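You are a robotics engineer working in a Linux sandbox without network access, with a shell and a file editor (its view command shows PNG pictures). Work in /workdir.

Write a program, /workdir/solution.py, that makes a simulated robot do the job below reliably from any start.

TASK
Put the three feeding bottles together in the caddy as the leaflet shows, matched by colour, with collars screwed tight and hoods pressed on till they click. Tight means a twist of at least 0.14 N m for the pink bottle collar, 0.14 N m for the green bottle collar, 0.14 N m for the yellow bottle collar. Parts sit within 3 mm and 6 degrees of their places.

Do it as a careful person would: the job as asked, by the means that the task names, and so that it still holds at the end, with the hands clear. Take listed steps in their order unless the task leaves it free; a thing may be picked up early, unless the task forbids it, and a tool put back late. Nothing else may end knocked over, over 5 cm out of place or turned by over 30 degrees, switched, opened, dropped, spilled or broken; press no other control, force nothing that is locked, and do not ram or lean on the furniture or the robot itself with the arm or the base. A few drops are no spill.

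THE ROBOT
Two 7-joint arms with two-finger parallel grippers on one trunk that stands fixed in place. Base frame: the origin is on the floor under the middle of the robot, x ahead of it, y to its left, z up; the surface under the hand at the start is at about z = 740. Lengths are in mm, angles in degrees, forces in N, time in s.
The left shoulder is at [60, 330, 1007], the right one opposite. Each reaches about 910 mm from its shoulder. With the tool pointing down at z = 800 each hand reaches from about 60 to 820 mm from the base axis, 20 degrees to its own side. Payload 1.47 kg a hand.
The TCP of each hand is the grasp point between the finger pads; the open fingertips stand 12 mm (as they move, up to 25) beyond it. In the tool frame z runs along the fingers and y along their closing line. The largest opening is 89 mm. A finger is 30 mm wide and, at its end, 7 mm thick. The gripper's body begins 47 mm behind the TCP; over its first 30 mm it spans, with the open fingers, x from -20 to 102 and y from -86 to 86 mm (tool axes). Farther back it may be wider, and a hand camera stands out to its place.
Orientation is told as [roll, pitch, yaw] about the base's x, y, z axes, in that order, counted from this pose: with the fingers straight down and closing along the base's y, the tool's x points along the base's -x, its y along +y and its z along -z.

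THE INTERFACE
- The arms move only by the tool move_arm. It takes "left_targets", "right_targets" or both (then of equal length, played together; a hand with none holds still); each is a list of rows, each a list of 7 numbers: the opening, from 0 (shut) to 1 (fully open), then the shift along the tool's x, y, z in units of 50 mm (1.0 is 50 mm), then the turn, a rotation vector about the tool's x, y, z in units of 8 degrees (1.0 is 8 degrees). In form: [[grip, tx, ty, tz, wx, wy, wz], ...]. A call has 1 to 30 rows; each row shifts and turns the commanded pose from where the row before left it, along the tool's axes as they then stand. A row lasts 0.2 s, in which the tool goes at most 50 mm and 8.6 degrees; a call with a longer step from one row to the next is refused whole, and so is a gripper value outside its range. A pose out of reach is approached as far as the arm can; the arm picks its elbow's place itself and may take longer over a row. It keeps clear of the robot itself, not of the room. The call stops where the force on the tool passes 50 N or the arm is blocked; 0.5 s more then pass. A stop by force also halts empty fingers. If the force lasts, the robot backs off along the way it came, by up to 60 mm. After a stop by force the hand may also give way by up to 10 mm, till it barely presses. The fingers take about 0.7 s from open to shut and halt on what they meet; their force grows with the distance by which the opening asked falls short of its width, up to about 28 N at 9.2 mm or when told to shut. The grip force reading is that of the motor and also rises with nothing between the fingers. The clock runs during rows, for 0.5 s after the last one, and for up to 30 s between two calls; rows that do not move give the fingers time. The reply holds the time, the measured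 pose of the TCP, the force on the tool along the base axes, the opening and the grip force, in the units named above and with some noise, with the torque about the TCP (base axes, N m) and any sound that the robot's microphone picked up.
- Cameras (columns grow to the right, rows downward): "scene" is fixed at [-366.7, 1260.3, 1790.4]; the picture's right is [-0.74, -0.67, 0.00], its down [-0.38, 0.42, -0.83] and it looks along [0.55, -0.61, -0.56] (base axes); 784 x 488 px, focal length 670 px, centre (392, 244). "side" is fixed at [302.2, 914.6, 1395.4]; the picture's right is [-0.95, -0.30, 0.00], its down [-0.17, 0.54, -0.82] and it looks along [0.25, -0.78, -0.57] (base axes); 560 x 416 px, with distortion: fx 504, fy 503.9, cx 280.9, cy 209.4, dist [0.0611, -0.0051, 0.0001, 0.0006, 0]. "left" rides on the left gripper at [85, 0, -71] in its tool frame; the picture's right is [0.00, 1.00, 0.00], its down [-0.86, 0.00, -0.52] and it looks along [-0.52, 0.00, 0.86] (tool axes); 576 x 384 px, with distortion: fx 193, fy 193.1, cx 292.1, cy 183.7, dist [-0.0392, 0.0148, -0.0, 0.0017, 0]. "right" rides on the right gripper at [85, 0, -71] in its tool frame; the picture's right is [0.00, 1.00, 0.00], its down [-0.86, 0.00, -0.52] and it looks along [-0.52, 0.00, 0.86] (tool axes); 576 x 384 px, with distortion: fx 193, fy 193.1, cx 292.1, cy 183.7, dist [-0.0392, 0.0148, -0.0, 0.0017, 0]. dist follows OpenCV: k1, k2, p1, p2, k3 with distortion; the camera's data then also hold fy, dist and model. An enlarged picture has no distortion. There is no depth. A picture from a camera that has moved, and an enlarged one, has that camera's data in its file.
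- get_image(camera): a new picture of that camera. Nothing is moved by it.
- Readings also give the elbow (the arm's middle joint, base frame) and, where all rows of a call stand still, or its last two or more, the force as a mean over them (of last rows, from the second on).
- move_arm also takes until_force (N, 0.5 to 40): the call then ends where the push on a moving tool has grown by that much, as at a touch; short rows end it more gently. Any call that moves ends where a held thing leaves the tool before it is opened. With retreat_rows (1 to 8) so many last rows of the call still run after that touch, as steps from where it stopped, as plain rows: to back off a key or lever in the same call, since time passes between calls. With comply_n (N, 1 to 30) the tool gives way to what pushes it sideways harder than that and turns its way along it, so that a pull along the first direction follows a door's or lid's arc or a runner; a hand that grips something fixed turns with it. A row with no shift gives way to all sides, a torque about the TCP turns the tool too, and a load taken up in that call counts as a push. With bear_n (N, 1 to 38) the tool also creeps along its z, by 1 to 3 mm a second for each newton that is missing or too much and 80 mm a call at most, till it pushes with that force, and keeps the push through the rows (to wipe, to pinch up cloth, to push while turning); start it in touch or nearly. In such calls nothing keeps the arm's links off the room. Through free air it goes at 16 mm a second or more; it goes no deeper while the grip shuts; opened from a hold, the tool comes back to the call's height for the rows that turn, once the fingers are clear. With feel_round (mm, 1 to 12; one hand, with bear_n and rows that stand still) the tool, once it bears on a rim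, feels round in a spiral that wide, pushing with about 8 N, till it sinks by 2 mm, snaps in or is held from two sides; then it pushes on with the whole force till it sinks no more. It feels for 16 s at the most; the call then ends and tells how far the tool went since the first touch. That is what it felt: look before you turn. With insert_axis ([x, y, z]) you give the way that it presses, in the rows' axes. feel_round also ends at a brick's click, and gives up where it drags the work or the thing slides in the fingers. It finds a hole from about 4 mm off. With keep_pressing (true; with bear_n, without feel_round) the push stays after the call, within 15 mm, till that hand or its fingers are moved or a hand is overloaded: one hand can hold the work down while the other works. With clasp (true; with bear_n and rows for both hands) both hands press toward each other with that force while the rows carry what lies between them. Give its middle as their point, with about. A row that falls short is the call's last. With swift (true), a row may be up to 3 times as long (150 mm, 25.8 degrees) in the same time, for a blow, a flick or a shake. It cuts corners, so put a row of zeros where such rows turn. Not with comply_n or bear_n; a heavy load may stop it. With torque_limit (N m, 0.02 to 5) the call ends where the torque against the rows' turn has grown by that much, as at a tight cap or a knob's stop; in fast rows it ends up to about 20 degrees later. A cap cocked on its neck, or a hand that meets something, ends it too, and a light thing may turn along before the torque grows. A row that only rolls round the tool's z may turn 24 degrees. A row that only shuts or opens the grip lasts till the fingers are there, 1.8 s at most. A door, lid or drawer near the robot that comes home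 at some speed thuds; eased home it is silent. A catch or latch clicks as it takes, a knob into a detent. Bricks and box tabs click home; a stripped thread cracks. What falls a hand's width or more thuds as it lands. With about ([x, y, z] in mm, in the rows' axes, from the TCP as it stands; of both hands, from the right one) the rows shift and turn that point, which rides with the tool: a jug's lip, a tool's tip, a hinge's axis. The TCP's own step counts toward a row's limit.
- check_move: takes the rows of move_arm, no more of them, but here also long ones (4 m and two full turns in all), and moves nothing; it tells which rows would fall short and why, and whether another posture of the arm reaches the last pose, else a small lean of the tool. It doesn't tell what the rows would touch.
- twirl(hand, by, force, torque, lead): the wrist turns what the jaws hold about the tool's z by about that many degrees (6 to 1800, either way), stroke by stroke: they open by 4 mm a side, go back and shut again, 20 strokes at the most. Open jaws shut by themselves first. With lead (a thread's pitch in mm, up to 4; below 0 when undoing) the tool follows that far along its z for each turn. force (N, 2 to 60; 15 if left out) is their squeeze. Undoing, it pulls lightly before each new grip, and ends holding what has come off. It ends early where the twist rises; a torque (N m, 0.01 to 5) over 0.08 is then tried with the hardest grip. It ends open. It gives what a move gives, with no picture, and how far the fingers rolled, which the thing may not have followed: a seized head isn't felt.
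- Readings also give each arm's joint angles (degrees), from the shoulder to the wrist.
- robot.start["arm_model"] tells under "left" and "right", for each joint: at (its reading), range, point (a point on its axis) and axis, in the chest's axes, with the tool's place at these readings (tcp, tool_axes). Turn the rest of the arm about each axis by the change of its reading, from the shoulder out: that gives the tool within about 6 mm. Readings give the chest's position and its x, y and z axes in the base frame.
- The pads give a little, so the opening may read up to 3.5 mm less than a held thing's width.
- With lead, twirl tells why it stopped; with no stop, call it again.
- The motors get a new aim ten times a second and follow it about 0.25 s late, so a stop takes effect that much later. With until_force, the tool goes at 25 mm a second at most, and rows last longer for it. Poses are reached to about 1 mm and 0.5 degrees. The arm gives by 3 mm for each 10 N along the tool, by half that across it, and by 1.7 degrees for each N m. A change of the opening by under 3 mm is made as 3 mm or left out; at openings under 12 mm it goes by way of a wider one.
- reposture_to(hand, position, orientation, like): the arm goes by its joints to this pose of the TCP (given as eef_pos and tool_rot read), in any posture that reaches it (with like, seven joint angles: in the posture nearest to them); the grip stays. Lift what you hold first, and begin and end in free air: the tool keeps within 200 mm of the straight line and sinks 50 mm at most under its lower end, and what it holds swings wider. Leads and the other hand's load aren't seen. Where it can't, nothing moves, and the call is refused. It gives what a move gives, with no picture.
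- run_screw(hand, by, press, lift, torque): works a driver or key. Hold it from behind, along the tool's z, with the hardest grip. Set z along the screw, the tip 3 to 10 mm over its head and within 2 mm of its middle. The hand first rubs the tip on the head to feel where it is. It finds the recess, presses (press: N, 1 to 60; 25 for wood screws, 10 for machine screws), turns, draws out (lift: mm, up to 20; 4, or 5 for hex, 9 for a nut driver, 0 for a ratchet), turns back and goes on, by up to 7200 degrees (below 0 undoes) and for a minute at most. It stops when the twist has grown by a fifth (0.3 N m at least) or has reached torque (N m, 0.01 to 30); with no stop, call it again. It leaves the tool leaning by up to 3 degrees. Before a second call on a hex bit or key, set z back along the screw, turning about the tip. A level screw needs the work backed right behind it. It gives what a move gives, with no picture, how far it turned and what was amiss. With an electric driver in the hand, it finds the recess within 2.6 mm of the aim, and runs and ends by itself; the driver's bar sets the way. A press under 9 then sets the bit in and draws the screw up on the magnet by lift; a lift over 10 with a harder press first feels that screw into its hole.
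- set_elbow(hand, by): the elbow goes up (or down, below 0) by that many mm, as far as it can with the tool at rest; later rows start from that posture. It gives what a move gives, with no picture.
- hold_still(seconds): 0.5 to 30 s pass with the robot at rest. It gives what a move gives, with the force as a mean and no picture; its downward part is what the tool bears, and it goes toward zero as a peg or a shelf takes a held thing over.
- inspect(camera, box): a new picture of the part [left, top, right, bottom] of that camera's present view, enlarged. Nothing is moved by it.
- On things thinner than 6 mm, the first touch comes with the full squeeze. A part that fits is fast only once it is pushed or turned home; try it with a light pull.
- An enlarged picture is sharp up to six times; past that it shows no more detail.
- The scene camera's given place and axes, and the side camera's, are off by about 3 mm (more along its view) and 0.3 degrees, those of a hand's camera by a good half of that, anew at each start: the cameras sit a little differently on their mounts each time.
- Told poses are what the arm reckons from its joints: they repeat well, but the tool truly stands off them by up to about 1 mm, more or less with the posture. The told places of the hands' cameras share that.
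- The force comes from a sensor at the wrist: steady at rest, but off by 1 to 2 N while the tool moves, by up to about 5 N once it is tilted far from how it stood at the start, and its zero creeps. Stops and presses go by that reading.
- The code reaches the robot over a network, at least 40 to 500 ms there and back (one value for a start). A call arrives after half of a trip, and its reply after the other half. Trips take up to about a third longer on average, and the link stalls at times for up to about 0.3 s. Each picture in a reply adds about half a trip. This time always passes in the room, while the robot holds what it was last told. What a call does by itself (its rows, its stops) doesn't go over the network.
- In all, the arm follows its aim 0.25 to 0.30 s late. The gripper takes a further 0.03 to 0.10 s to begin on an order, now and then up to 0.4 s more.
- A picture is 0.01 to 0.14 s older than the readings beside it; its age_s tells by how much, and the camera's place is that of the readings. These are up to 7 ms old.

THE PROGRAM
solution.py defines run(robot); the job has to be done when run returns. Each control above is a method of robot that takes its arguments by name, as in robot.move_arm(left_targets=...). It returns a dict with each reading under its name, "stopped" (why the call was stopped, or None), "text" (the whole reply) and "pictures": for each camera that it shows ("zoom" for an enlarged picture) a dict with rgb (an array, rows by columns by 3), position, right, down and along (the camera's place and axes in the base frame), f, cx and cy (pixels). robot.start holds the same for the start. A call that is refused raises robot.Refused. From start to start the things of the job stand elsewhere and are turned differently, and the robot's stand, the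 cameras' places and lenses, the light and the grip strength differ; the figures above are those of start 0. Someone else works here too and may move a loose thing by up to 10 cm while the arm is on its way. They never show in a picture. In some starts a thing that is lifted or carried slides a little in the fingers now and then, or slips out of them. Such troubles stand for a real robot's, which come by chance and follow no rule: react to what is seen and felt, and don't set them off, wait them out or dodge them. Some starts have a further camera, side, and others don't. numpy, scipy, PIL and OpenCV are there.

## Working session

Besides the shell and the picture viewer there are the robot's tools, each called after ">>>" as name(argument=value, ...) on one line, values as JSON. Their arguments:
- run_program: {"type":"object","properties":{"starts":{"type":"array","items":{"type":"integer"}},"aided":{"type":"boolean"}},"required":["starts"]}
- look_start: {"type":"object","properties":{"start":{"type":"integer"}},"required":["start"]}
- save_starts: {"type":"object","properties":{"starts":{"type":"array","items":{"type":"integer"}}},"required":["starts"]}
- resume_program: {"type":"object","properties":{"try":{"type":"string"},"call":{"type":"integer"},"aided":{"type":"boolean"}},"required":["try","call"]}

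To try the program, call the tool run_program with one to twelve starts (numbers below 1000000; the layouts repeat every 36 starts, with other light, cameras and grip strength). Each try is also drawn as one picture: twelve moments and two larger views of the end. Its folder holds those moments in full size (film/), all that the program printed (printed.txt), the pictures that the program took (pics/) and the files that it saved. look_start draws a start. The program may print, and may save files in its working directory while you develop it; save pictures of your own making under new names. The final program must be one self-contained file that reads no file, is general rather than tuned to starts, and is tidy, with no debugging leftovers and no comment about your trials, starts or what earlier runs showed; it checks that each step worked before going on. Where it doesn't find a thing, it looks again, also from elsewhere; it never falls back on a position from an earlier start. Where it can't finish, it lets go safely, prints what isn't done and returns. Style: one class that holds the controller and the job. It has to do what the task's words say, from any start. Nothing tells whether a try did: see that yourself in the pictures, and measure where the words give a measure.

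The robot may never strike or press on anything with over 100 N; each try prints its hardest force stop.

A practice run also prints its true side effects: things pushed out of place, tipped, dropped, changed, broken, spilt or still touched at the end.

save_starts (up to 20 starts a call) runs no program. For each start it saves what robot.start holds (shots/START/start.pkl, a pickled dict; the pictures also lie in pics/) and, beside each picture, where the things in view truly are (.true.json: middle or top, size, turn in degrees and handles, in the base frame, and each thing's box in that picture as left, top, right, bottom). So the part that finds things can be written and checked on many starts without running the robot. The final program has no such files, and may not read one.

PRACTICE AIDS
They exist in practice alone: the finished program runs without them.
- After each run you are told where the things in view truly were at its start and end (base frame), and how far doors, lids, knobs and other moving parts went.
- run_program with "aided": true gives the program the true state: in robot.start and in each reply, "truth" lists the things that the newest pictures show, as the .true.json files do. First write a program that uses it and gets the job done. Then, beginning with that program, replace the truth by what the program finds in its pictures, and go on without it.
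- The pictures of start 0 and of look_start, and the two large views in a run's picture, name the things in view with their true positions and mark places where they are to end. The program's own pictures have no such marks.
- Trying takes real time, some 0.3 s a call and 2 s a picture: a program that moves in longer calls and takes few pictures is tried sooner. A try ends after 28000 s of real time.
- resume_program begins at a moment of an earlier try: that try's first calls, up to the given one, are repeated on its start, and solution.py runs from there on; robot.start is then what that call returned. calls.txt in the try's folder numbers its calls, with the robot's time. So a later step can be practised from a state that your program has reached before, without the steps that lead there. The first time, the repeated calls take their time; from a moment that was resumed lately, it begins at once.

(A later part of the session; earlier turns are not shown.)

>>> run_program(starts=[269,273,276,279,281,253,254,255,256,263,274,283])

```text
start 269: the program ran to its end; ended at 926 s after 556 calls; force stops 0; side effects: none; picture: runs/036_start269/film.png
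truly, at the start (base frame, mm): bottle caddy middle [559.0, 23.0, 755.0], turned -92.0 degrees; pink feeding bottle middle [714.0, 334.0, 800.0], turned 177.0 degrees; vent tube middle [772.0, -166.0, 773.0], turned 14.0 degrees; teat middle [724.0, -40.0, 761.0], turned -13.0 degrees; green feeding bottle middle [672.0, 39.0, 800.0], turned -146.0 degrees; vent tube middle [423.0, 19.0, 773.0], turned 153.0 degrees; teat middle [550.0, -395.0, 761.0], turned 142.0 degrees; yellow feeding bottle middle [745.0, 253.0, 800.0], turned 163.0 degrees; vent tube middle [647.0, -422.0, 773.0], turned 95.0 degrees; teat middle [603.0, -232.0, 761.0], turned 62.0 degrees; pink bottle collar middle [528.0, -270.0, 750.0], turned -94.0 degrees; pink bottle hood middle [489.0, 203.0, 765.0], turned 7.0 degrees; green bottle collar middle [435.0, -421.0, 750.0], turned -167.0 degrees; green bottle hood middle [700.0, 150.0, 765.0], turned -160.0 degrees; yellow bottle collar middle [524.0, -177.0, 750.0], turned -139.0 degrees; yellow bottle hood middle [487.0, 320.0, 765.0], turned 58.0 degrees
truly, at the end (base frame, mm): bottle caddy middle [562.0, 25.0, 755.0], turned -93.0 degrees; pink feeding bottle middle [567.0, 119.0, 806.0], turned 150.0 degrees; vent tube middle [558.0, -71.0, 850.0], turned 12.0 degrees; teat middle [567.0, 119.0, 890.0], turned -28.0 degrees; green feeding bottle middle [562.0, 24.0, 806.0], turned -179.0 degrees; vent tube middle [567.0, 119.0, 850.0], turned 155.0 degrees; teat middle [558.0, -71.0, 890.0], turned 163.0 degrees; yellow feeding bottle middle [558.0, -71.0, 806.0], turned 115.0 degrees; vent tube middle [562.0, 24.0, 850.0], turned 124.0 degrees; teat middle [562.0, 24.0, 890.0], turned 76.0 degrees; pink bottle collar middle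 [567.0, 119.0, 865.0], turned -81.0 degrees; pink bottle hood middle [567.0, 119.0, 893.0], turned -14.0 degrees; green bottle collar middle [562.0, 24.0, 865.0], turned -130.0 degrees; green bottle hood middle [562.0, 24.0, 893.0], turned -177.0 degrees; yellow bottle collar middle [558.0, -71.0, 865.0], turned -144.0 degrees; yellow bottle hood middle [558.0, -71.0, 893.0], turned 20.0 degrees
All three bottles are put together.

start 273: the program ran to its end; ended at 1038 s after 600 calls; force stops 0; side effects: none; picture: runs/036_start273/film.png
truly, at the start (base frame, mm): bottle caddy middle [525.0, 3.0, 755.0], turned -91.0 degrees; pink feeding bottle middle [602.0, 477.0, 800.0], turned -91.0 degrees; vent tube middle [587.0, -169.0, 773.0], turned 98.0 degrees; teat middle [609.0, 86.0, 761.0], turned -93.0 degrees; green feeding bottle middle [689.0, 118.0, 800.0], turned 31.0 degrees; vent tube middle [553.0, -388.0, 773.0], turned -58.0 degrees; teat middle [606.0, -304.0, 761.0], turned -17.0 degrees; yellow feeding bottle middle [822.0, 297.0, 800.0], turned -154.0 degrees; vent tube middle [407.0, -345.0, 773.0], turned 145.0 degrees; teat middle [425.0, -133.0, 761.0], turned -150.0 degrees; pink bottle collar middle [452.0, -209.0, 750.0], turned -93.0 degrees; pink bottle hood middle [645.0, 356.0, 765.0], turned 7.0 degrees; green bottle collar middle [481.0, -314.0, 750.0], turned -84.0 degrees; green bottle hood middle [502.0, 240.0, 765.0], turned 167.0 degrees; yellow bottle collar middle [372.0, -21.0, 750.0], turned -50.0 degrees; yellow bottle hood middle [459.0, 422.0, 765.0], turned -95.0 degrees
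truly, at the end (base frame, mm): bottle caddy middle [528.0, 5.0, 755.0], turned -91.0 degrees; pink feeding bottle middle [529.0, 99.0, 806.0], turned -141.0 degrees; vent tube middle [527.0, -90.0, 850.0], turned -33.0 degrees; teat middle [530.0, 99.0, 890.0], turned -105.0 degrees; green feeding bottle middle [528.0, 5.0, 806.0], turned -2.0 degrees; vent tube middle [530.0, 99.0, 850.0], turned -25.0 degrees; teat middle [528.0, 5.0, 890.0], turned -34.0 degrees; yellow feeding bottle middle [527.0, -90.0, 806.0], turned -121.0 degrees; vent tube middle [528.0, 5.0, 850.0], turned 165.0 degrees; teat middle [527.0, -90.0, 890.0], turned 133.0 degrees; pink bottle collar middle [529.0, 99.0, 865.0], turned -80.0 degrees; pink bottle hood middle [529.0, 99.0, 893.0], turned -21.0 degrees; green bottle collar middle [528.0, 5.0, 865.0], turned -66.0 degrees; green bottle hood middle [528.0, 5.0, 893.0], turned 143.0 degrees; yellow bottle collar middle [527.0, -90.0, 865.0], turned -62.0 degrees; yellow bottle hood middle [527.0, -90.0, 893.0], turned -148.0 degrees
Setback: a tube is not where it was
All three bottles are put together.

start 276: the program ran to its end; ended at 848 s after 563 calls; force stops 0; side effects: none; picture: runs/036_start276/film.png
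truly, at the start (base frame, mm): bottle caddy middle [485.0, -73.0, 755.0], turned -90.0 degrees; pink feeding bottle middle [521.0, 351.0, 800.0], turned -71.0 degrees; vent tube middle [430.0, -266.0, 773.0], turned -44.0 degrees; teat middle [598.0, -56.0, 761.0], turned -9.0 degrees; green feeding bottle middle [530.0, 132.0, 800.0], turned -21.0 degrees; vent tube middle [681.0, -354.0, 773.0], turned 166.0 degrees; teat middle [671.0, -184.0, 761.0], turned -39.0 degrees; yellow feeding bottle middle [630.0, 254.0, 800.0], turned 43.0 degrees; vent tube middle [313.0, -213.0, 773.0], turned 96.0 degrees; teat middle [382.0, -177.0, 761.0], turned -29.0 degrees; pink bottle collar middle [350.0, -336.0, 750.0], turned 59.0 degrees; pink bottle hood middle [631.0, 121.0, 765.0], turned -90.0 degrees; green bottle collar middle [495.0, -439.0, 750.0], turned -120.0 degrees; green bottle hood middle [358.0, 101.0, 765.0], turned 30.0 degrees; yellow bottle collar middle [373.0, -84.0, 750.0], turned 14.0 degrees; yellow bottle hood middle [332.0, 301.0, 765.0], turned 117.0 degrees
truly, at the end (base frame, mm): bottle caddy middle [488.0, -71.0, 755.0], turned -90.0 degrees; pink feeding bottle middle [488.0, 24.0, 806.0], turned -125.0 degrees; vent tube middle [488.0, 24.0, 850.0], turned -27.0 degrees; teat middle [488.0, -166.0, 890.0], turned -27.0 degrees; green feeding bottle middle [488.0, -71.0, 806.0], turned -61.0 degrees; vent tube middle [488.0, -166.0, 850.0], turned 175.0 degrees; teat middle [488.0, 24.0, 890.0], turned -24.0 degrees; yellow feeding bottle middle [489.0, -166.0, 806.0], turned -13.0 degrees; vent tube middle [488.0, -71.0, 850.0], turned 99.0 degrees; teat middle [488.0, -71.0, 890.0], turned 47.0 degrees; pink bottle collar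 middle [488.0, 24.0, 865.0], turned 85.0 degrees; pink bottle hood middle [488.0, 24.0, 893.0], turned -106.0 degrees; green bottle collar middle [488.0, -71.0, 865.0], turned -93.0 degrees; green bottle hood middle [488.0, -71.0, 893.0], turned 6.0 degrees; yellow bottle collar middle [489.0, -166.0, 865.0], turned -31.0 degrees; yellow bottle hood middle [489.0, -166.0, 893.0], turned 72.0 degrees
All three bottles are put together.

start 279: the program ran to its end; ended at 1640 s after 810 calls; force stops 0; side effects: none; picture: runs/036_start279/film.png
truly, at the start (base frame, mm): bottle caddy middle [684.0, -11.0, 755.0], turned -91.0 degrees; pink feeding bottle middle [599.0, 438.0, 800.0], turned -13.0 degrees; vent tube middle [801.0, -67.0, 773.0], turned 30.0 degrees; teat middle [559.0, -461.0, 761.0], turned 175.0 degrees; green feeding bottle middle [775.0, 110.0, 800.0], turned 13.0 degrees; vent tube middle [893.0, -190.0, 773.0], turned 107.0 degrees; teat middle [554.0, -175.0, 761.0], turned -103.0 degrees; yellow feeding bottle middle [839.0, 199.0, 800.0], turned -96.0 degrees; vent tube middle [630.0, -262.0, 773.0], turned 23.0 degrees; teat middle [721.0, -401.0, 761.0], turned -68.0 degrees; pink bottle collar middle [528.0, -278.0, 750.0], turned -141.0 degrees; pink bottle hood middle [683.0, 283.0, 765.0], turned -116.0 degrees; green bottle collar middle [519.0, -392.0, 750.0], turned -70.0 degrees; green bottle hood middle [666.0, 170.0, 765.0], turned -100.0 degrees; yellow bottle collar middle [517.0, -73.0, 750.0], turned -9.0 degrees; yellow bottle hood middle [527.0, 277.0, 765.0], turned -54.0 degrees
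truly, at the end (base frame, mm): bottle caddy middle [676.0, -44.0, 755.0], turned -90.0 degrees; pink feeding bottle middle [676.0, 51.0, 806.0], turned -65.0 degrees; vent tube middle [677.0, 51.0, 850.0], turned 50.0 degrees; teat middle [676.0, -44.0, 890.0], turned -154.0 degrees; green feeding bottle middle [677.0, -44.0, 806.0], turned -71.0 degrees; vent tube middle [893.0, -190.0, 773.0], turned 107.0 degrees; teat middle [677.0, 51.0, 890.0], turned -112.0 degrees; yellow feeding bottle middle [760.0, -17.0, 766.0], turned 174.0 degrees; vent tube middle [676.0, -44.0, 850.0], turned 27.0 degrees; teat middle [721.0, -401.0, 761.0], turned -68.0 degrees; pink bottle collar middle [676.0, 51.0, 865.0], turned -124.0 degrees; pink bottle hood middle [676.0, 51.0, 893.0], turned -135.0 degrees; green bottle collar middle [677.0, -44.0, 865.0], turned -50.0 degrees; green bottle hood middle [677.0, -44.0, 893.0], turned 114.0 degrees; yellow bottle collar middle [517.0, -73.0, 750.0], turned -9.0 degrees; yellow bottle hood middle [527.0, 277.0, 765.0], turned -54.0 degrees
Setback: a part has slipped out of the fingers
Setback: no bottle is in sight and within reach
Setback: no bottle is in sight and within reach
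Setback: no bottle is in sight and within reach
Setback: no bottle is in sight and within reach
Setback: no bottle is in sight and within reach
Setback: no bottle is in sight and within reach
Setback: no bottle is in sight and within reach
Setback: no bottle is in sight and within reach
Setback: no bottle is in sight and within reach
Setback: no bottle is in sight and within reach
Not done: the yellow bottle, the tube of the yellow bottle, the teat of the yellow bottle, the collar of the yellow bottle, the hood of the yellow bottle

start 281: the program ran to its end; ended at 943 s after 609 calls; force stops 0; side effects: none; picture: runs/036_start281/film.png
truly, at the start (base frame, mm): bottle caddy middle [565.0, 5.0, 755.0], turned -2.0 degrees; pink feeding bottle middle [734.0, 269.0, 800.0], turned 34.0 degrees; vent tube middle [558.0, -293.0, 773.0], turned -5.0 degrees; teat middle [452.0, -372.0, 761.0], turned 56.0 degrees; green feeding bottle middle [522.0, 122.0, 800.0], turned -33.0 degrees; vent tube middle [768.0, -256.0, 773.0], turned 68.0 degrees; teat middle [414.0, -120.0, 761.0], turned 100.0 degrees; yellow feeding bottle middle [615.0, 165.0, 800.0], turned -169.0 degrees; vent tube middle [756.0, -45.0, 773.0], turned 14.0 degrees; teat middle [681.0, -87.0, 761.0], turned -32.0 degrees; pink bottle collar middle [508.0, -150.0, 750.0], turned 147.0 degrees; pink bottle hood middle [716.0, 156.0, 765.0], turned -51.0 degrees; green bottle collar middle [466.0, -274.0, 750.0], turned 14.0 degrees; green bottle hood middle [597.0, 244.0, 765.0], turned -94.0 degrees; yellow bottle collar middle [378.0, -246.0, 750.0], turned -175.0 degrees; yellow bottle hood middle [537.0, 352.0, 765.0], turned 110.0 degrees
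truly, at the end (base frame, mm): bottle caddy middle [567.0, 5.0, 755.0], turned -3.0 degrees; pink feeding bottle middle [472.0, 9.0, 806.0], turned -18.0 degrees; vent tube middle [472.0, 8.0, 850.0], turned 11.0 degrees; teat middle [567.0, 5.0, 890.0], turned 89.0 degrees; green feeding bottle middle [567.0, 4.0, 806.0], turned -54.0 degrees; vent tube middle [567.0, 5.0, 850.0], turned 83.0 degrees; teat middle [662.0, 0.0, 890.0], turned 56.0 degrees; yellow feeding bottle middle [662.0, 0.0, 806.0], turned 157.0 degrees; vent tube middle [662.0, 0.0, 850.0], turned -5.0 degrees; teat middle [472.0, 8.0, 890.0], turned 87.0 degrees; pink bottle collar middle [472.0, 9.0, 865.0], turned 128.0 degrees; pink bottle hood middle [472.0, 9.0, 893.0], turned -74.0 degrees; green bottle collar middle [567.0, 4.0, 865.0], turned 26.0 degrees; green bottle hood middle [567.0, 4.0, 893.0], turned -117.0 degrees; yellow bottle collar middle [662.0, 0.0, 865.0], turned -164.0 degrees; yellow bottle hood middle [662.0, 0.0, 893.0], turned 77.0 degrees
Setback: a part has slipped out of the fingers
All three bottles are put together.

start 253: the program ran to its end; ended at 895 s after 541 calls; force stops 0; side effects: none; picture: runs/036_start253/film.png
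truly, at the start (base frame, mm): bottle caddy middle [579.0, 44.0, 755.0], turned 96.0 degrees; pink feeding bottle middle [709.0, 356.0, 800.0], turned -8.0 degrees; vent tube middle [456.0, 64.0, 773.0], turned 44.0 degrees; teat middle [730.0, -385.0, 761.0], turned 73.0 degrees; green feeding bottle middle [713.0, 168.0, 800.0], turned -112.0 degrees; vent tube middle [776.0, -126.0, 773.0], turned 58.0 degrees; teat middle [757.0, 14.0, 761.0], turned 115.0 degrees; yellow feeding bottle middle [742.0, 271.0, 800.0], turned -150.0 degrees; vent tube middle [691.0, 89.0, 773.0], turned -163.0 degrees; teat middle [565.0, -197.0, 761.0], turned -82.0 degrees; pink bottle collar middle [501.0, -209.0, 750.0], turned -177.0 degrees; pink bottle hood middle [565.0, 414.0, 765.0], turned 121.0 degrees; green bottle collar middle [503.0, -396.0, 750.0], turned -41.0 degrees; green bottle hood middle [602.0, 288.0, 765.0], turned -70.0 degrees; yellow bottle collar middle [426.0, -82.0, 750.0], turned 45.0 degrees; yellow bottle hood middle [437.0, 264.0, 765.0], turned 82.0 degrees
truly, at the end (base frame, mm): bottle caddy middle [582.0, 45.0, 755.0], turned 96.0 degrees; pink feeding bottle middle [592.0, -51.0, 806.0], turned -48.0 degrees; vent tube middle [574.0, 139.0, 850.0], turned 61.0 degrees; teat middle [593.0, -51.0, 890.0], turned 84.0 degrees; green feeding bottle middle [582.0, 44.0, 806.0], turned -158.0 degrees; vent tube middle [593.0, -51.0, 850.0], turned 53.0 degrees; teat middle [573.0, 139.0, 890.0], turned 118.0 degrees; yellow feeding bottle middle [573.0, 139.0, 806.0], turned -174.0 degrees; vent tube middle [582.0, 43.0, 850.0], turned 167.0 degrees; teat middle [583.0, 43.0, 890.0], turned -80.0 degrees; pink bottle collar middle [592.0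, -51.0, 865.0], turned 178.0 degrees; pink bottle hood middle [592.0, -51.0, 893.0], turned 75.0 degrees; green bottle collar middle [582.0, 44.0, 865.0], turned -13.0 degrees; green bottle hood middle [582.0, 44.0, 893.0], turned -95.0 degrees; yellow bottle collar middle [573.0, 139.0, 865.0], turned 56.0 degrees; yellow bottle hood middle [573.0, 139.0, 893.0], turned 71.0 degrees
All three bottles are put together.

start 254: the program ran to its end; ended at 1344 s after 696 calls; force stops 0; side effects: none; picture: runs/036_start254/film.png
truly, at the start (base frame, mm): bottle caddy middle [675.0, 61.0, 755.0], turned 12.0 degrees; pink feeding bottle middle [816.0, 405.0, 800.0], turned -129.0 degrees; vent tube middle [837.0, -100.0, 773.0], turned -11.0 degrees; teat middle [612.0, 201.0, 761.0], turned -155.0 degrees; green feeding bottle middle [773.0, 197.0, 800.0], turned 50.0 degrees; vent tube middle [483.0, -61.0, 773.0], turned -83.0 degrees; teat middle [658.0, -267.0, 761.0], turned -95.0 degrees; yellow feeding bottle middle [852.0, 288.0, 800.0], turned -167.0 degrees; vent tube middle [643.0, -62.0, 773.0], turned 11.0 degrees; teat middle [729.0, -278.0, 761.0], turned 41.0 degrees; pink bottle collar middle [474.0, -174.0, 750.0], turned 97.0 degrees; pink bottle hood middle [659.0, 408.0, 765.0], turned -115.0 degrees; green bottle collar middle [490.0, -276.0, 750.0], turned -45.0 degrees; green bottle hood middle [659.0, 321.0, 765.0], turned -21.0 degrees; yellow bottle collar middle [600.0, -137.0, 750.0], turned 179.0 degrees; yellow bottle hood middle [474.0, 323.0, 765.0], turned 96.0 degrees
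truly, at the end (base frame, mm): bottle caddy middle [679.0, 61.0, 755.0], turned 11.0 degrees; pink feeding bottle middle [586.0, 42.0, 806.0], turned 179.0 degrees; vent tube middle [773.0, 79.0, 850.0], turned -26.0 degrees; teat middle [680.0, 61.0, 890.0], turned 169.0 degrees; green feeding bottle middle [680.0, 61.0, 806.0], turned 24.0 degrees; vent tube middle [680.0, 61.0, 850.0], turned -77.0 degrees; teat middle [586.0, 41.0, 890.0], turned -88.0 degrees; yellow feeding bottle middle [773.0, 80.0, 806.0], turned -172.0 degrees; vent tube middle [586.0, 42.0, 850.0], turned 3.0 degrees; teat middle [773.0, 79.0, 890.0], turned -141.0 degrees; pink bottle collar middle [586.0, 42.0, 865.0], turned 93.0 degrees; pink bottle hood middle [586.0, 42.0, 893.0], turned 178.0 degrees; green bottle collar middle [680.0, 61.0, 865.0], turned -33.0 degrees; green bottle hood middle [680.0, 61.0, 893.0], turned -43.0 degrees; yellow bottle collar middle [773.0, 80.0, 865.0], turned -175.0 degrees; yellow bottle hood middle [773.0, 80.0, 893.0], turned 78.0 degrees
Setback: a teat is not where it was
Setback: a part has slipped out of the fingers
All three bottles are put together.

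start 255: the program ran to its end; ended at 1120 s after 576 calls; force stops 0; side effects: none; picture: runs/036_start255/film.png
truly, at the start (base frame, mm): bottle caddy middle [601.0, 10.0, 755.0], turned -95.0 degrees; pink feeding bottle middle [721.0, 370.0, 800.0], turned -79.0 degrees; vent tube middle [457.0, 19.0, 773.0], turned 103.0 degrees; teat middle [519.0, -383.0, 761.0], turned -110.0 degrees; green feeding bottle middle [795.0, 123.0, 800.0], turned -43.0 degrees; vent tube middle [757.0, -180.0, 753.0], turned -92.0 degrees; teat middle [599.0, -427.0, 761.0], turned -172.0 degrees; yellow feeding bottle middle [703.0, 217.0, 800.0], turned 95.0 degrees; vent tube middle [714.0, 101.0, 773.0], turned 114.0 degrees; teat middle [785.0, -306.0, 761.0], turned -156.0 degrees; pink bottle collar middle [467.0, -264.0, 750.0], turned -76.0 degrees; pink bottle hood middle [637.0, 326.0, 765.0], turned -5.0 degrees; green bottle collar middle [581.0, -302.0, 750.0], turned -67.0 degrees; green bottle hood middle [562.0, 206.0, 765.0], turned 141.0 degrees; yellow bottle collar middle [459.0, -123.0, 750.0], turned 21.0 degrees; yellow bottle hood middle [450.0, 180.0, 765.0], turned 112.0 degrees
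truly, at the end (base frame, mm): bottle caddy middle [603.0, 11.0, 755.0], turned -95.0 degrees; pink feeding bottle middle [612.0, 105.0, 806.0], turned -117.0 degrees; vent tube middle [603.0, 10.0, 850.0], turned 84.0 degrees; teat middle [596.0, -84.0, 890.0], turned -99.0 degrees; green feeding bottle middle [603.0, 10.0, 806.0], turned -125.0 degrees; vent tube middle [597.0, -84.0, 850.0], turned -64.0 degrees; teat middle [603.0, 10.0, 890.0], turned -150.0 degrees; yellow feeding bottle middle [596.0, -84.0, 806.0], turned 56.0 degrees; vent tube middle [611.0, 105.0, 850.0], turned 97.0 degrees; teat middle [611.0, 106.0, 890.0], turned -133.0 degrees; pink bottle collar middle [612.0, 105.0, 865.0], turned -55.0 degrees; pink bottle hood middle [612.0, 105.0, 893.0], turned -27.0 degrees; green bottle collar middle [603.0, 10.0, 865.0], turned -120.0 degrees; green bottle hood middle [603.0, 10.0, 893.0], turned 50.0 degrees; yellow bottle collar middle [596.0, -84.0, 865.0], turned -22.0 degrees; yellow bottle hood middle [596.0, -84.0, 893.0], turned 84.0 degrees
All three bottles are put together.

start 256: the program ran to its end; ended at 1222 s after 631 calls; force stops 0; side effects: none; picture: runs/036_start256/film.png
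truly, at the start (base frame, mm): bottle caddy middle [580.0, 100.0, 755.0], turned -90.0 degrees; pink feeding bottle middle [800.0, 417.0, 800.0], turned 129.0 degrees; vent tube middle [486.0, 14.0, 773.0], turned 149.0 degrees; teat middle [440.0, 141.0, 761.0], turned -77.0 degrees; green feeding bottle middle [762.0, 171.0, 800.0], turned -141.0 degrees; vent tube middle [551.0, -126.0, 773.0], turned 179.0 degrees; teat middle [794.0, -4.0, 761.0], turned -51.0 degrees; yellow feeding bottle middle [799.0, 300.0, 800.0], turned 94.0 degrees; vent tube middle [612.0, -267.0, 773.0], turned -85.0 degrees; teat middle [673.0, 130.0, 761.0], turned 60.0 degrees; pink bottle collar middle [462.0, -224.0, 750.0], turned 162.0 degrees; pink bottle hood middle [624.0, 506.0, 765.0], turned -176.0 degrees; green bottle collar middle [477.0, -309.0, 750.0], turned -143.0 degrees; green bottle hood middle [576.0, 330.0, 765.0], turned 75.0 degrees; yellow bottle collar middle [458.0, -73.0, 750.0], turned -175.0 degrees; yellow bottle hood middle [575.0, 420.0, 765.0], turned -127.0 degrees
truly, at the end (base frame, mm): bottle caddy middle [584.0, 99.0, 755.0], turned -90.0 degrees; pink feeding bottle middle [585.0, 193.0, 806.0], turned 95.0 degrees; vent tube middle [585.0, 99.0, 850.0], turned 171.0 degrees; teat middle [583.0, 5.0, 890.0], turned -100.0 degrees; green feeding bottle middle [585.0, 99.0, 806.0], turned -157.0 degrees; vent tube middle [586.0, 193.0, 850.0], turned -176.0 degrees; teat middle [586.0, 193.0, 890.0], turned -48.0 degrees; yellow feeding bottle middle [583.0, 4.0, 806.0], turned 36.0 degrees; vent tube middle [583.0, 5.0, 850.0], turned 119.0 degrees; teat middle [585.0, 99.0, 890.0], turned 44.0 degrees; pink bottle collar middle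 [585.0, 193.0, 865.0], turned -172.0 degrees; pink bottle hood middle [585.0, 193.0, 893.0], turned 151.0 degrees; green bottle collar middle [585.0, 99.0, 865.0], turned -112.0 degrees; green bottle hood middle [585.0, 99.0, 893.0], turned 52.0 degrees; yellow bottle collar middle [583.0, 4.0, 865.0], turned -177.0 degrees; yellow bottle hood middle [583.0, 4.0, 893.0], turned -169.0 degrees
Setback: a tube is not where it was
All three bottles are put together.

start 263: the program ran to its end; ended at 1134 s after 590 calls; force stops 0; side effects: none; picture: runs/036_start263/film.png
truly, at the start (base frame, mm): bottle caddy middle [649.0, 166.0, 755.0], turned 103.0 degrees; pink feeding bottle middle [932.0, 310.0, 800.0], turned 69.0 degrees; vent tube middle [474.0, 3.0, 773.0], turned 162.0 degrees; teat middle [467.0, 191.0, 761.0], turned 128.0 degrees; green feeding bottle middle [810.0, 227.0, 800.0], turned -25.0 degrees; vent tube middle [596.0, -388.0, 773.0], turned -131.0 degrees; teat middle [566.0, -177.0, 761.0], turned -176.0 degrees; yellow feeding bottle middle [778.0, 389.0, 800.0], turned 111.0 degrees; vent tube middle [765.0, 53.0, 773.0], turned -47.0 degrees; teat middle [558.0, -10.0, 761.0], turned 177.0 degrees; pink bottle collar middle [644.0, -83.0, 750.0], turned -92.0 degrees; pink bottle hood middle [808.0, 478.0, 765.0], turned -96.0 degrees; green bottle collar middle [657.0, -183.0, 750.0], turned -52.0 degrees; green bottle hood middle [628.0, 352.0, 765.0], turned -86.0 degrees; yellow bottle collar middle [475.0, -68.0, 750.0], turned -93.0 degrees; yellow bottle hood middle [536.0, 365.0, 765.0], turned 40.0 degrees
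truly, at the end (base frame, mm): bottle caddy middle [653.0, 164.0, 755.0], turned 103.0 degrees; pink feeding bottle middle [675.0, 71.0, 806.0], turned 72.0 degrees; vent tube middle [655.0, 163.0, 850.0], turned 163.0 degrees; teat middle [655.0, 163.0, 890.0], turned 114.0 degrees; green feeding bottle middle [654.0, 164.0, 806.0], turned -3.0 degrees; vent tube middle [675.0, 71.0, 850.0], turned -107.0 degrees; teat middle [675.0, 71.0, 890.0], turned -169.0 degrees; yellow feeding bottle middle [632.0, 257.0, 806.0], turned 78.0 degrees; vent tube middle [632.0, 256.0, 850.0], turned -45.0 degrees; teat middle [632.0, 257.0, 890.0], turned -174.0 degrees; pink bottle collar middle [675.0, 71.0, 865.0], turned -100.0 degrees; pink bottle hood middle [675.0, 71.0, 893.0], turned -130.0 degrees; green bottle collar middle [654.0, 164.0, 865.0], turned -43.0 degrees; green bottle hood middle [654.0, 164.0, 893.0], turned -179.0 degrees; yellow bottle collar middle [632.0, 257.0, 865.0], turned -71.0 degrees; yellow bottle hood middle [632.0, 257.0, 893.0], turned 30.0 degrees
Setback: a collar is not where it was
All three bottles are put together.

start 274: the program ran to its end; ended at 1093 s after 562 calls; force stops 0; side effects: none; picture: runs/036_start274/film.png
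truly, at the start (base frame, mm): bottle caddy middle [420.0, 74.0, 755.0], turned -4.0 degrees; pink feeding bottle middle [544.0, 437.0, 800.0], turned -162.0 degrees; vent tube middle [417.0, 173.0, 773.0], turned -53.0 degrees; teat middle [474.0, -71.0, 761.0], turned 139.0 degrees; green feeding bottle middle [589.0, 195.0, 800.0], turned 101.0 degrees; vent tube middle [495.0, -146.0, 753.0], turned 106.0 degrees; teat middle [632.0, -78.0, 761.0], turned -113.0 degrees; yellow feeding bottle middle [569.0, 299.0, 800.0], turned 123.0 degrees; vent tube middle [445.0, -347.0, 773.0], turned 104.0 degrees; teat middle [624.0, 77.0, 761.0], turned 103.0 degrees; pink bottle collar middle [416.0, -276.0, 750.0], turned 0.0 degrees; pink bottle hood middle [408.0, 426.0, 765.0], turned -175.0 degrees; green bottle collar middle [290.0, -381.0, 750.0], turned 164.0 degrees; green bottle hood middle [458.0, 330.0, 765.0], turned -117.0 degrees; yellow bottle collar middle [390.0, -176.0, 750.0], turned -23.0 degrees; yellow bottle hood middle [338.0, 273.0, 765.0], turned -157.0 degrees
truly, at the end (base frame, mm): bottle caddy middle [423.0, 75.0, 755.0], turned -4.0 degrees; pink feeding bottle middle [328.0, 81.0, 806.0], turned 136.0 degrees; vent tube middle [424.0, 75.0, 850.0], turned -80.0 degrees; teat middle [518.0, 68.0, 890.0], turned 148.0 degrees; green feeding bottle middle [423.0, 75.0, 806.0], turned 57.0 degrees; vent tube middle [518.0, 69.0, 850.0], turned -86.0 degrees; teat middle [329.0, 80.0, 890.0], turned -72.0 degrees; yellow feeding bottle middle [518.0, 69.0, 806.0], turned 85.0 degrees; vent tube middle [328.0, 80.0, 850.0], turned 154.0 degrees; teat middle [424.0, 75.0, 890.0], turned 105.0 degrees; pink bottle collar middle [328.0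, 81.0, 865.0], turned 56.0 degrees; pink bottle hood middle [328.0, 81.0, 893.0], turned 125.0 degrees; green bottle collar middle [423.0, 75.0, 865.0], turned -176.0 degrees; green bottle hood middle [423.0, 75.0, 893.0], turned -152.0 degrees; yellow bottle collar middle [518.0, 69.0, 865.0], turned -17.0 degrees; yellow bottle hood middle [518.0, 69.0, 893.0], turned 176.0 degrees
All three bottles are put together.

start 283: the program ran to its end; ended at 1024 s after 541 calls; force stops 0; side effects: none; picture: runs/036_start283/film.png
truly, at the start (base frame, mm): bottle caddy middle [595.0, 106.0, 755.0], turned -86.0 degrees; pink feeding bottle middle [814.0, 449.0, 800.0], turned 78.0 degrees; vent tube middle [714.0, 13.0, 753.0], turned 7.0 degrees; teat middle [586.0, -346.0, 761.0], turned -110.0 degrees; green feeding bottle middle [736.0, 205.0, 800.0], turned 165.0 degrees; vent tube middle [727.0, -173.0, 780.0], turned 52.0 degrees; teat middle [444.0, -299.0, 761.0], turned 93.0 degrees; yellow feeding bottle middle [696.0, 362.0, 800.0], turned -164.0 degrees; vent tube middle [700.0, 61.0, 773.0], turned -84.0 degrees; teat middle [626.0, -115.0, 761.0], turned -154.0 degrees; pink bottle collar middle [524.0, -157.0, 750.0], turned -41.0 degrees; pink bottle hood middle [657.0, 454.0, 765.0], turned -143.0 degrees; green bottle collar middle [434.0, -225.0, 750.0], turned -69.0 degrees; green bottle hood middle [593.0, 328.0, 765.0], turned -132.0 degrees; yellow bottle collar middle [449.0, -37.0, 750.0], turned -134.0 degrees; yellow bottle hood middle [460.0, 302.0, 765.0], turned 82.0 degrees
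truly, at the end (base frame, mm): bottle caddy middle [598.0, 105.0, 755.0], turned -86.0 degrees; pink feeding bottle middle [591.0, 199.0, 806.0], turned 45.0 degrees; vent tube middle [605.0, 10.0, 850.0], turned -126.0 degrees; teat middle [598.0, 106.0, 890.0], turned -94.0 degrees; green feeding bottle middle [598.0, 105.0, 806.0], turned 135.0 degrees; vent tube middle [598.0, 105.0, 850.0], turned 41.0 degrees; teat middle [606.0, 10.0, 890.0], turned 99.0 degrees; yellow feeding bottle middle [605.0, 10.0, 806.0], turned 147.0 degrees; vent tube middle [590.0, 199.0, 850.0], turned -84.0 degrees; teat middle [590.0, 200.0, 890.0], turned -134.0 degrees; pink bottle collar middle [591.0, 199.0, 865.0], turned -19.0 degrees; pink bottle hood middle [591.0, 199.0, 893.0], turned -167.0 degrees; green bottle collar middle [598.0, 105.0, 865.0], turned -54.0 degrees; green bottle hood middle [598.0, 105.0, 893.0], turned -170.0 degrees; yellow bottle collar middle [605.0, 10.0, 865.0], turned -154.0 degrees; yellow bottle hood middle [605.0, 10.0, 893.0], turned 56.0 degrees
All three bottles are put together.
```

```bash
cd /workdir; cmp solution.py tmp/solution_036_final.py && echo same; ls runs/036_start279/film; ls runs/036_start279/pics | wc -l; sed -n '60,125p' runs/036_start279/calls.txt | tr '\n' ';' | cut -c1-1500
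```

```text
same
00_0s.png
01_37s.png
02_89s.png
03_127s.png
04_212s.png
05_322s.png
06_436s.png
07_672s.png
08_992s.png
09_1295s.png
10_1441s.png
11_1640s.png
430
60 120.2 s move_arm;61 121.2 s move_arm;62 121.3 s inspect;63 124.3 s move_arm;64 125.3 s move_arm;65 126.5 s move_arm;66 126.6 s inspect;67 127.2 s check_move;68 130.8 s move_arm;69 130.9 s inspect;70 131.3 s inspect;71 133.1 s move_arm;72 136.3 s move_arm;73 136.4 s inspect;74 138.2 s move_arm;75 140.3 s move_arm;76 141.7 s move_arm;77 145.4 s move_arm;78 146.4 s move_arm;79 147.2 s move_arm;80 147.3 s inspect;81 150.2 s move_arm;82 150.2 s inspect;83 151.9 s move_arm;84 152.0 s inspect;85 154.9 s move_arm;86 154.9 s inspect;87 157.9 s move_arm;88 159.1 s move_arm;89 159.2 s inspect;90 162.1 s move_arm;91 162.2 s inspect;92 163.8 s move_arm;93 163.9 s inspect;94 166.0 s move_arm;95 166.1 s inspect;96 168.2 s move_arm;97 170.4 s reposture_to;98 200.1 s check_move;99 204.9 s move_arm;100 205.1 s inspect;101 205.5 s inspect;102 207.6 s move_arm;103 210.3 s move_arm;104 210.4 s inspect;105 211.5 s move_arm;106 212.8 s move_arm;107 214.2 s move_arm;108 218.9 s move_arm;109 224.9 s move_arm;110 226.7 s move_arm;111 227.7 s move_arm;112 229.1 s move_arm;113 232.0 s move_arm;114 233.8 s reposture_to;115 234.8 s move_arm;116 236.1 s move_arm;117 236.2 s inspect;118 238.4 s move_arm;119 238.5 s inspect;120 240.9 s move_arm;121 241.0 s inspect;122 243.9 s move_arm;123 244.0 s inspect;124 247.1 s move_arm;125 248.4 s reposture_to;
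```

View /workdir/runs/036_start279/film.png

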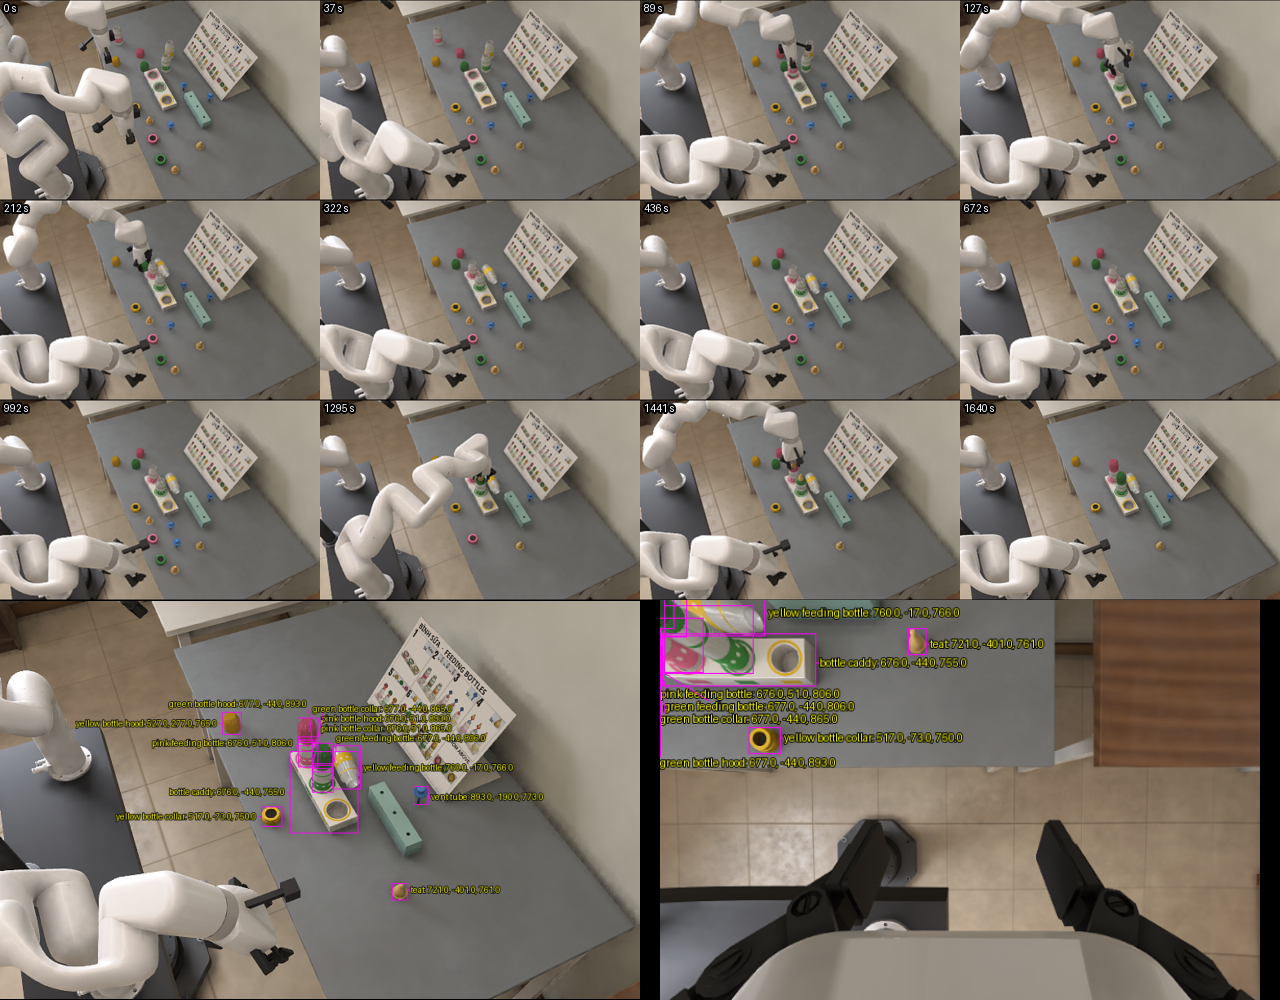

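```bash
cd /workdir && cmp solution.py tmp/solution_036_final.py && echo same && wc -l solution.py && python -m py_compile solution.py && ls runs | tail -15 && for d in runs/036_*; do echo "== $d"; cat $d/printed.txt | tail -6; done
```

```text
same
1511 solution.py
034_start231
034_start232
035_start217
036_start253
036_start254
036_start255
036_start256
036_start263
036_start269
036_start273
036_start274
036_start276
036_start279
036_start281
036_start283
== runs/036_start253
All three bottles are put together.
== runs/036_start254
Setback: a teat is not where it was
Setback: a part has slipped out of the fingers
All three bottles are put together.
== runs/036_start255
All three bottles are put together.
== runs/036_start256
Setback: a tube is not where it was
All three bottles are put together.
== runs/036_start263
Setback: a collar is not where it was
All three bottles are put together.
== runs/036_start269
All three bottles are put together.
== runs/036_start273
Setback: a tube is not where it was
All three bottles are put together.
== runs/036_start274
All three bottles are put together.
== runs/036_start276
All three bottles are put together.
== runs/036_start279
Setback: no bottle is in sight and within reach
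Setback: no bottle is in sight and within reach
Setback: no bottle is in sight and within reach
Setback: no bottle is in sight and within reach
Setback: no bottle is in sight and within reach
Not done: the yellow bottle, the tube of the yellow bottle, the teat of the yellow bottle, the collar of the yellow bottle, the hood of the yellow bottle
== runs/036_start281
Setback: a part has slipped out of the fingers
All three bottles are put together.
== runs/036_start283
All three bottles are put together.
```

View /workdir/runs/036_start283/film.png

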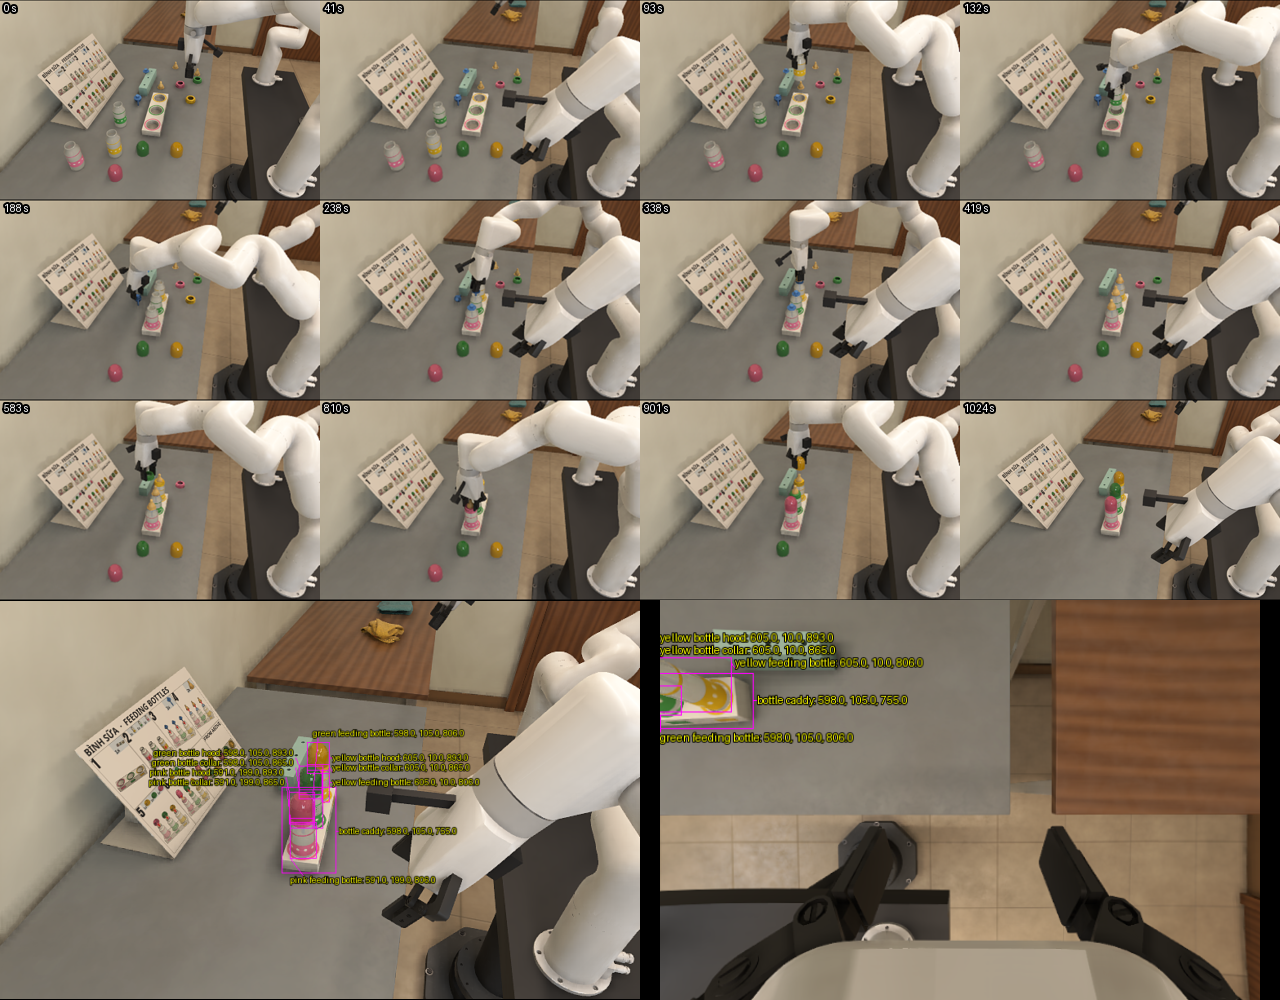

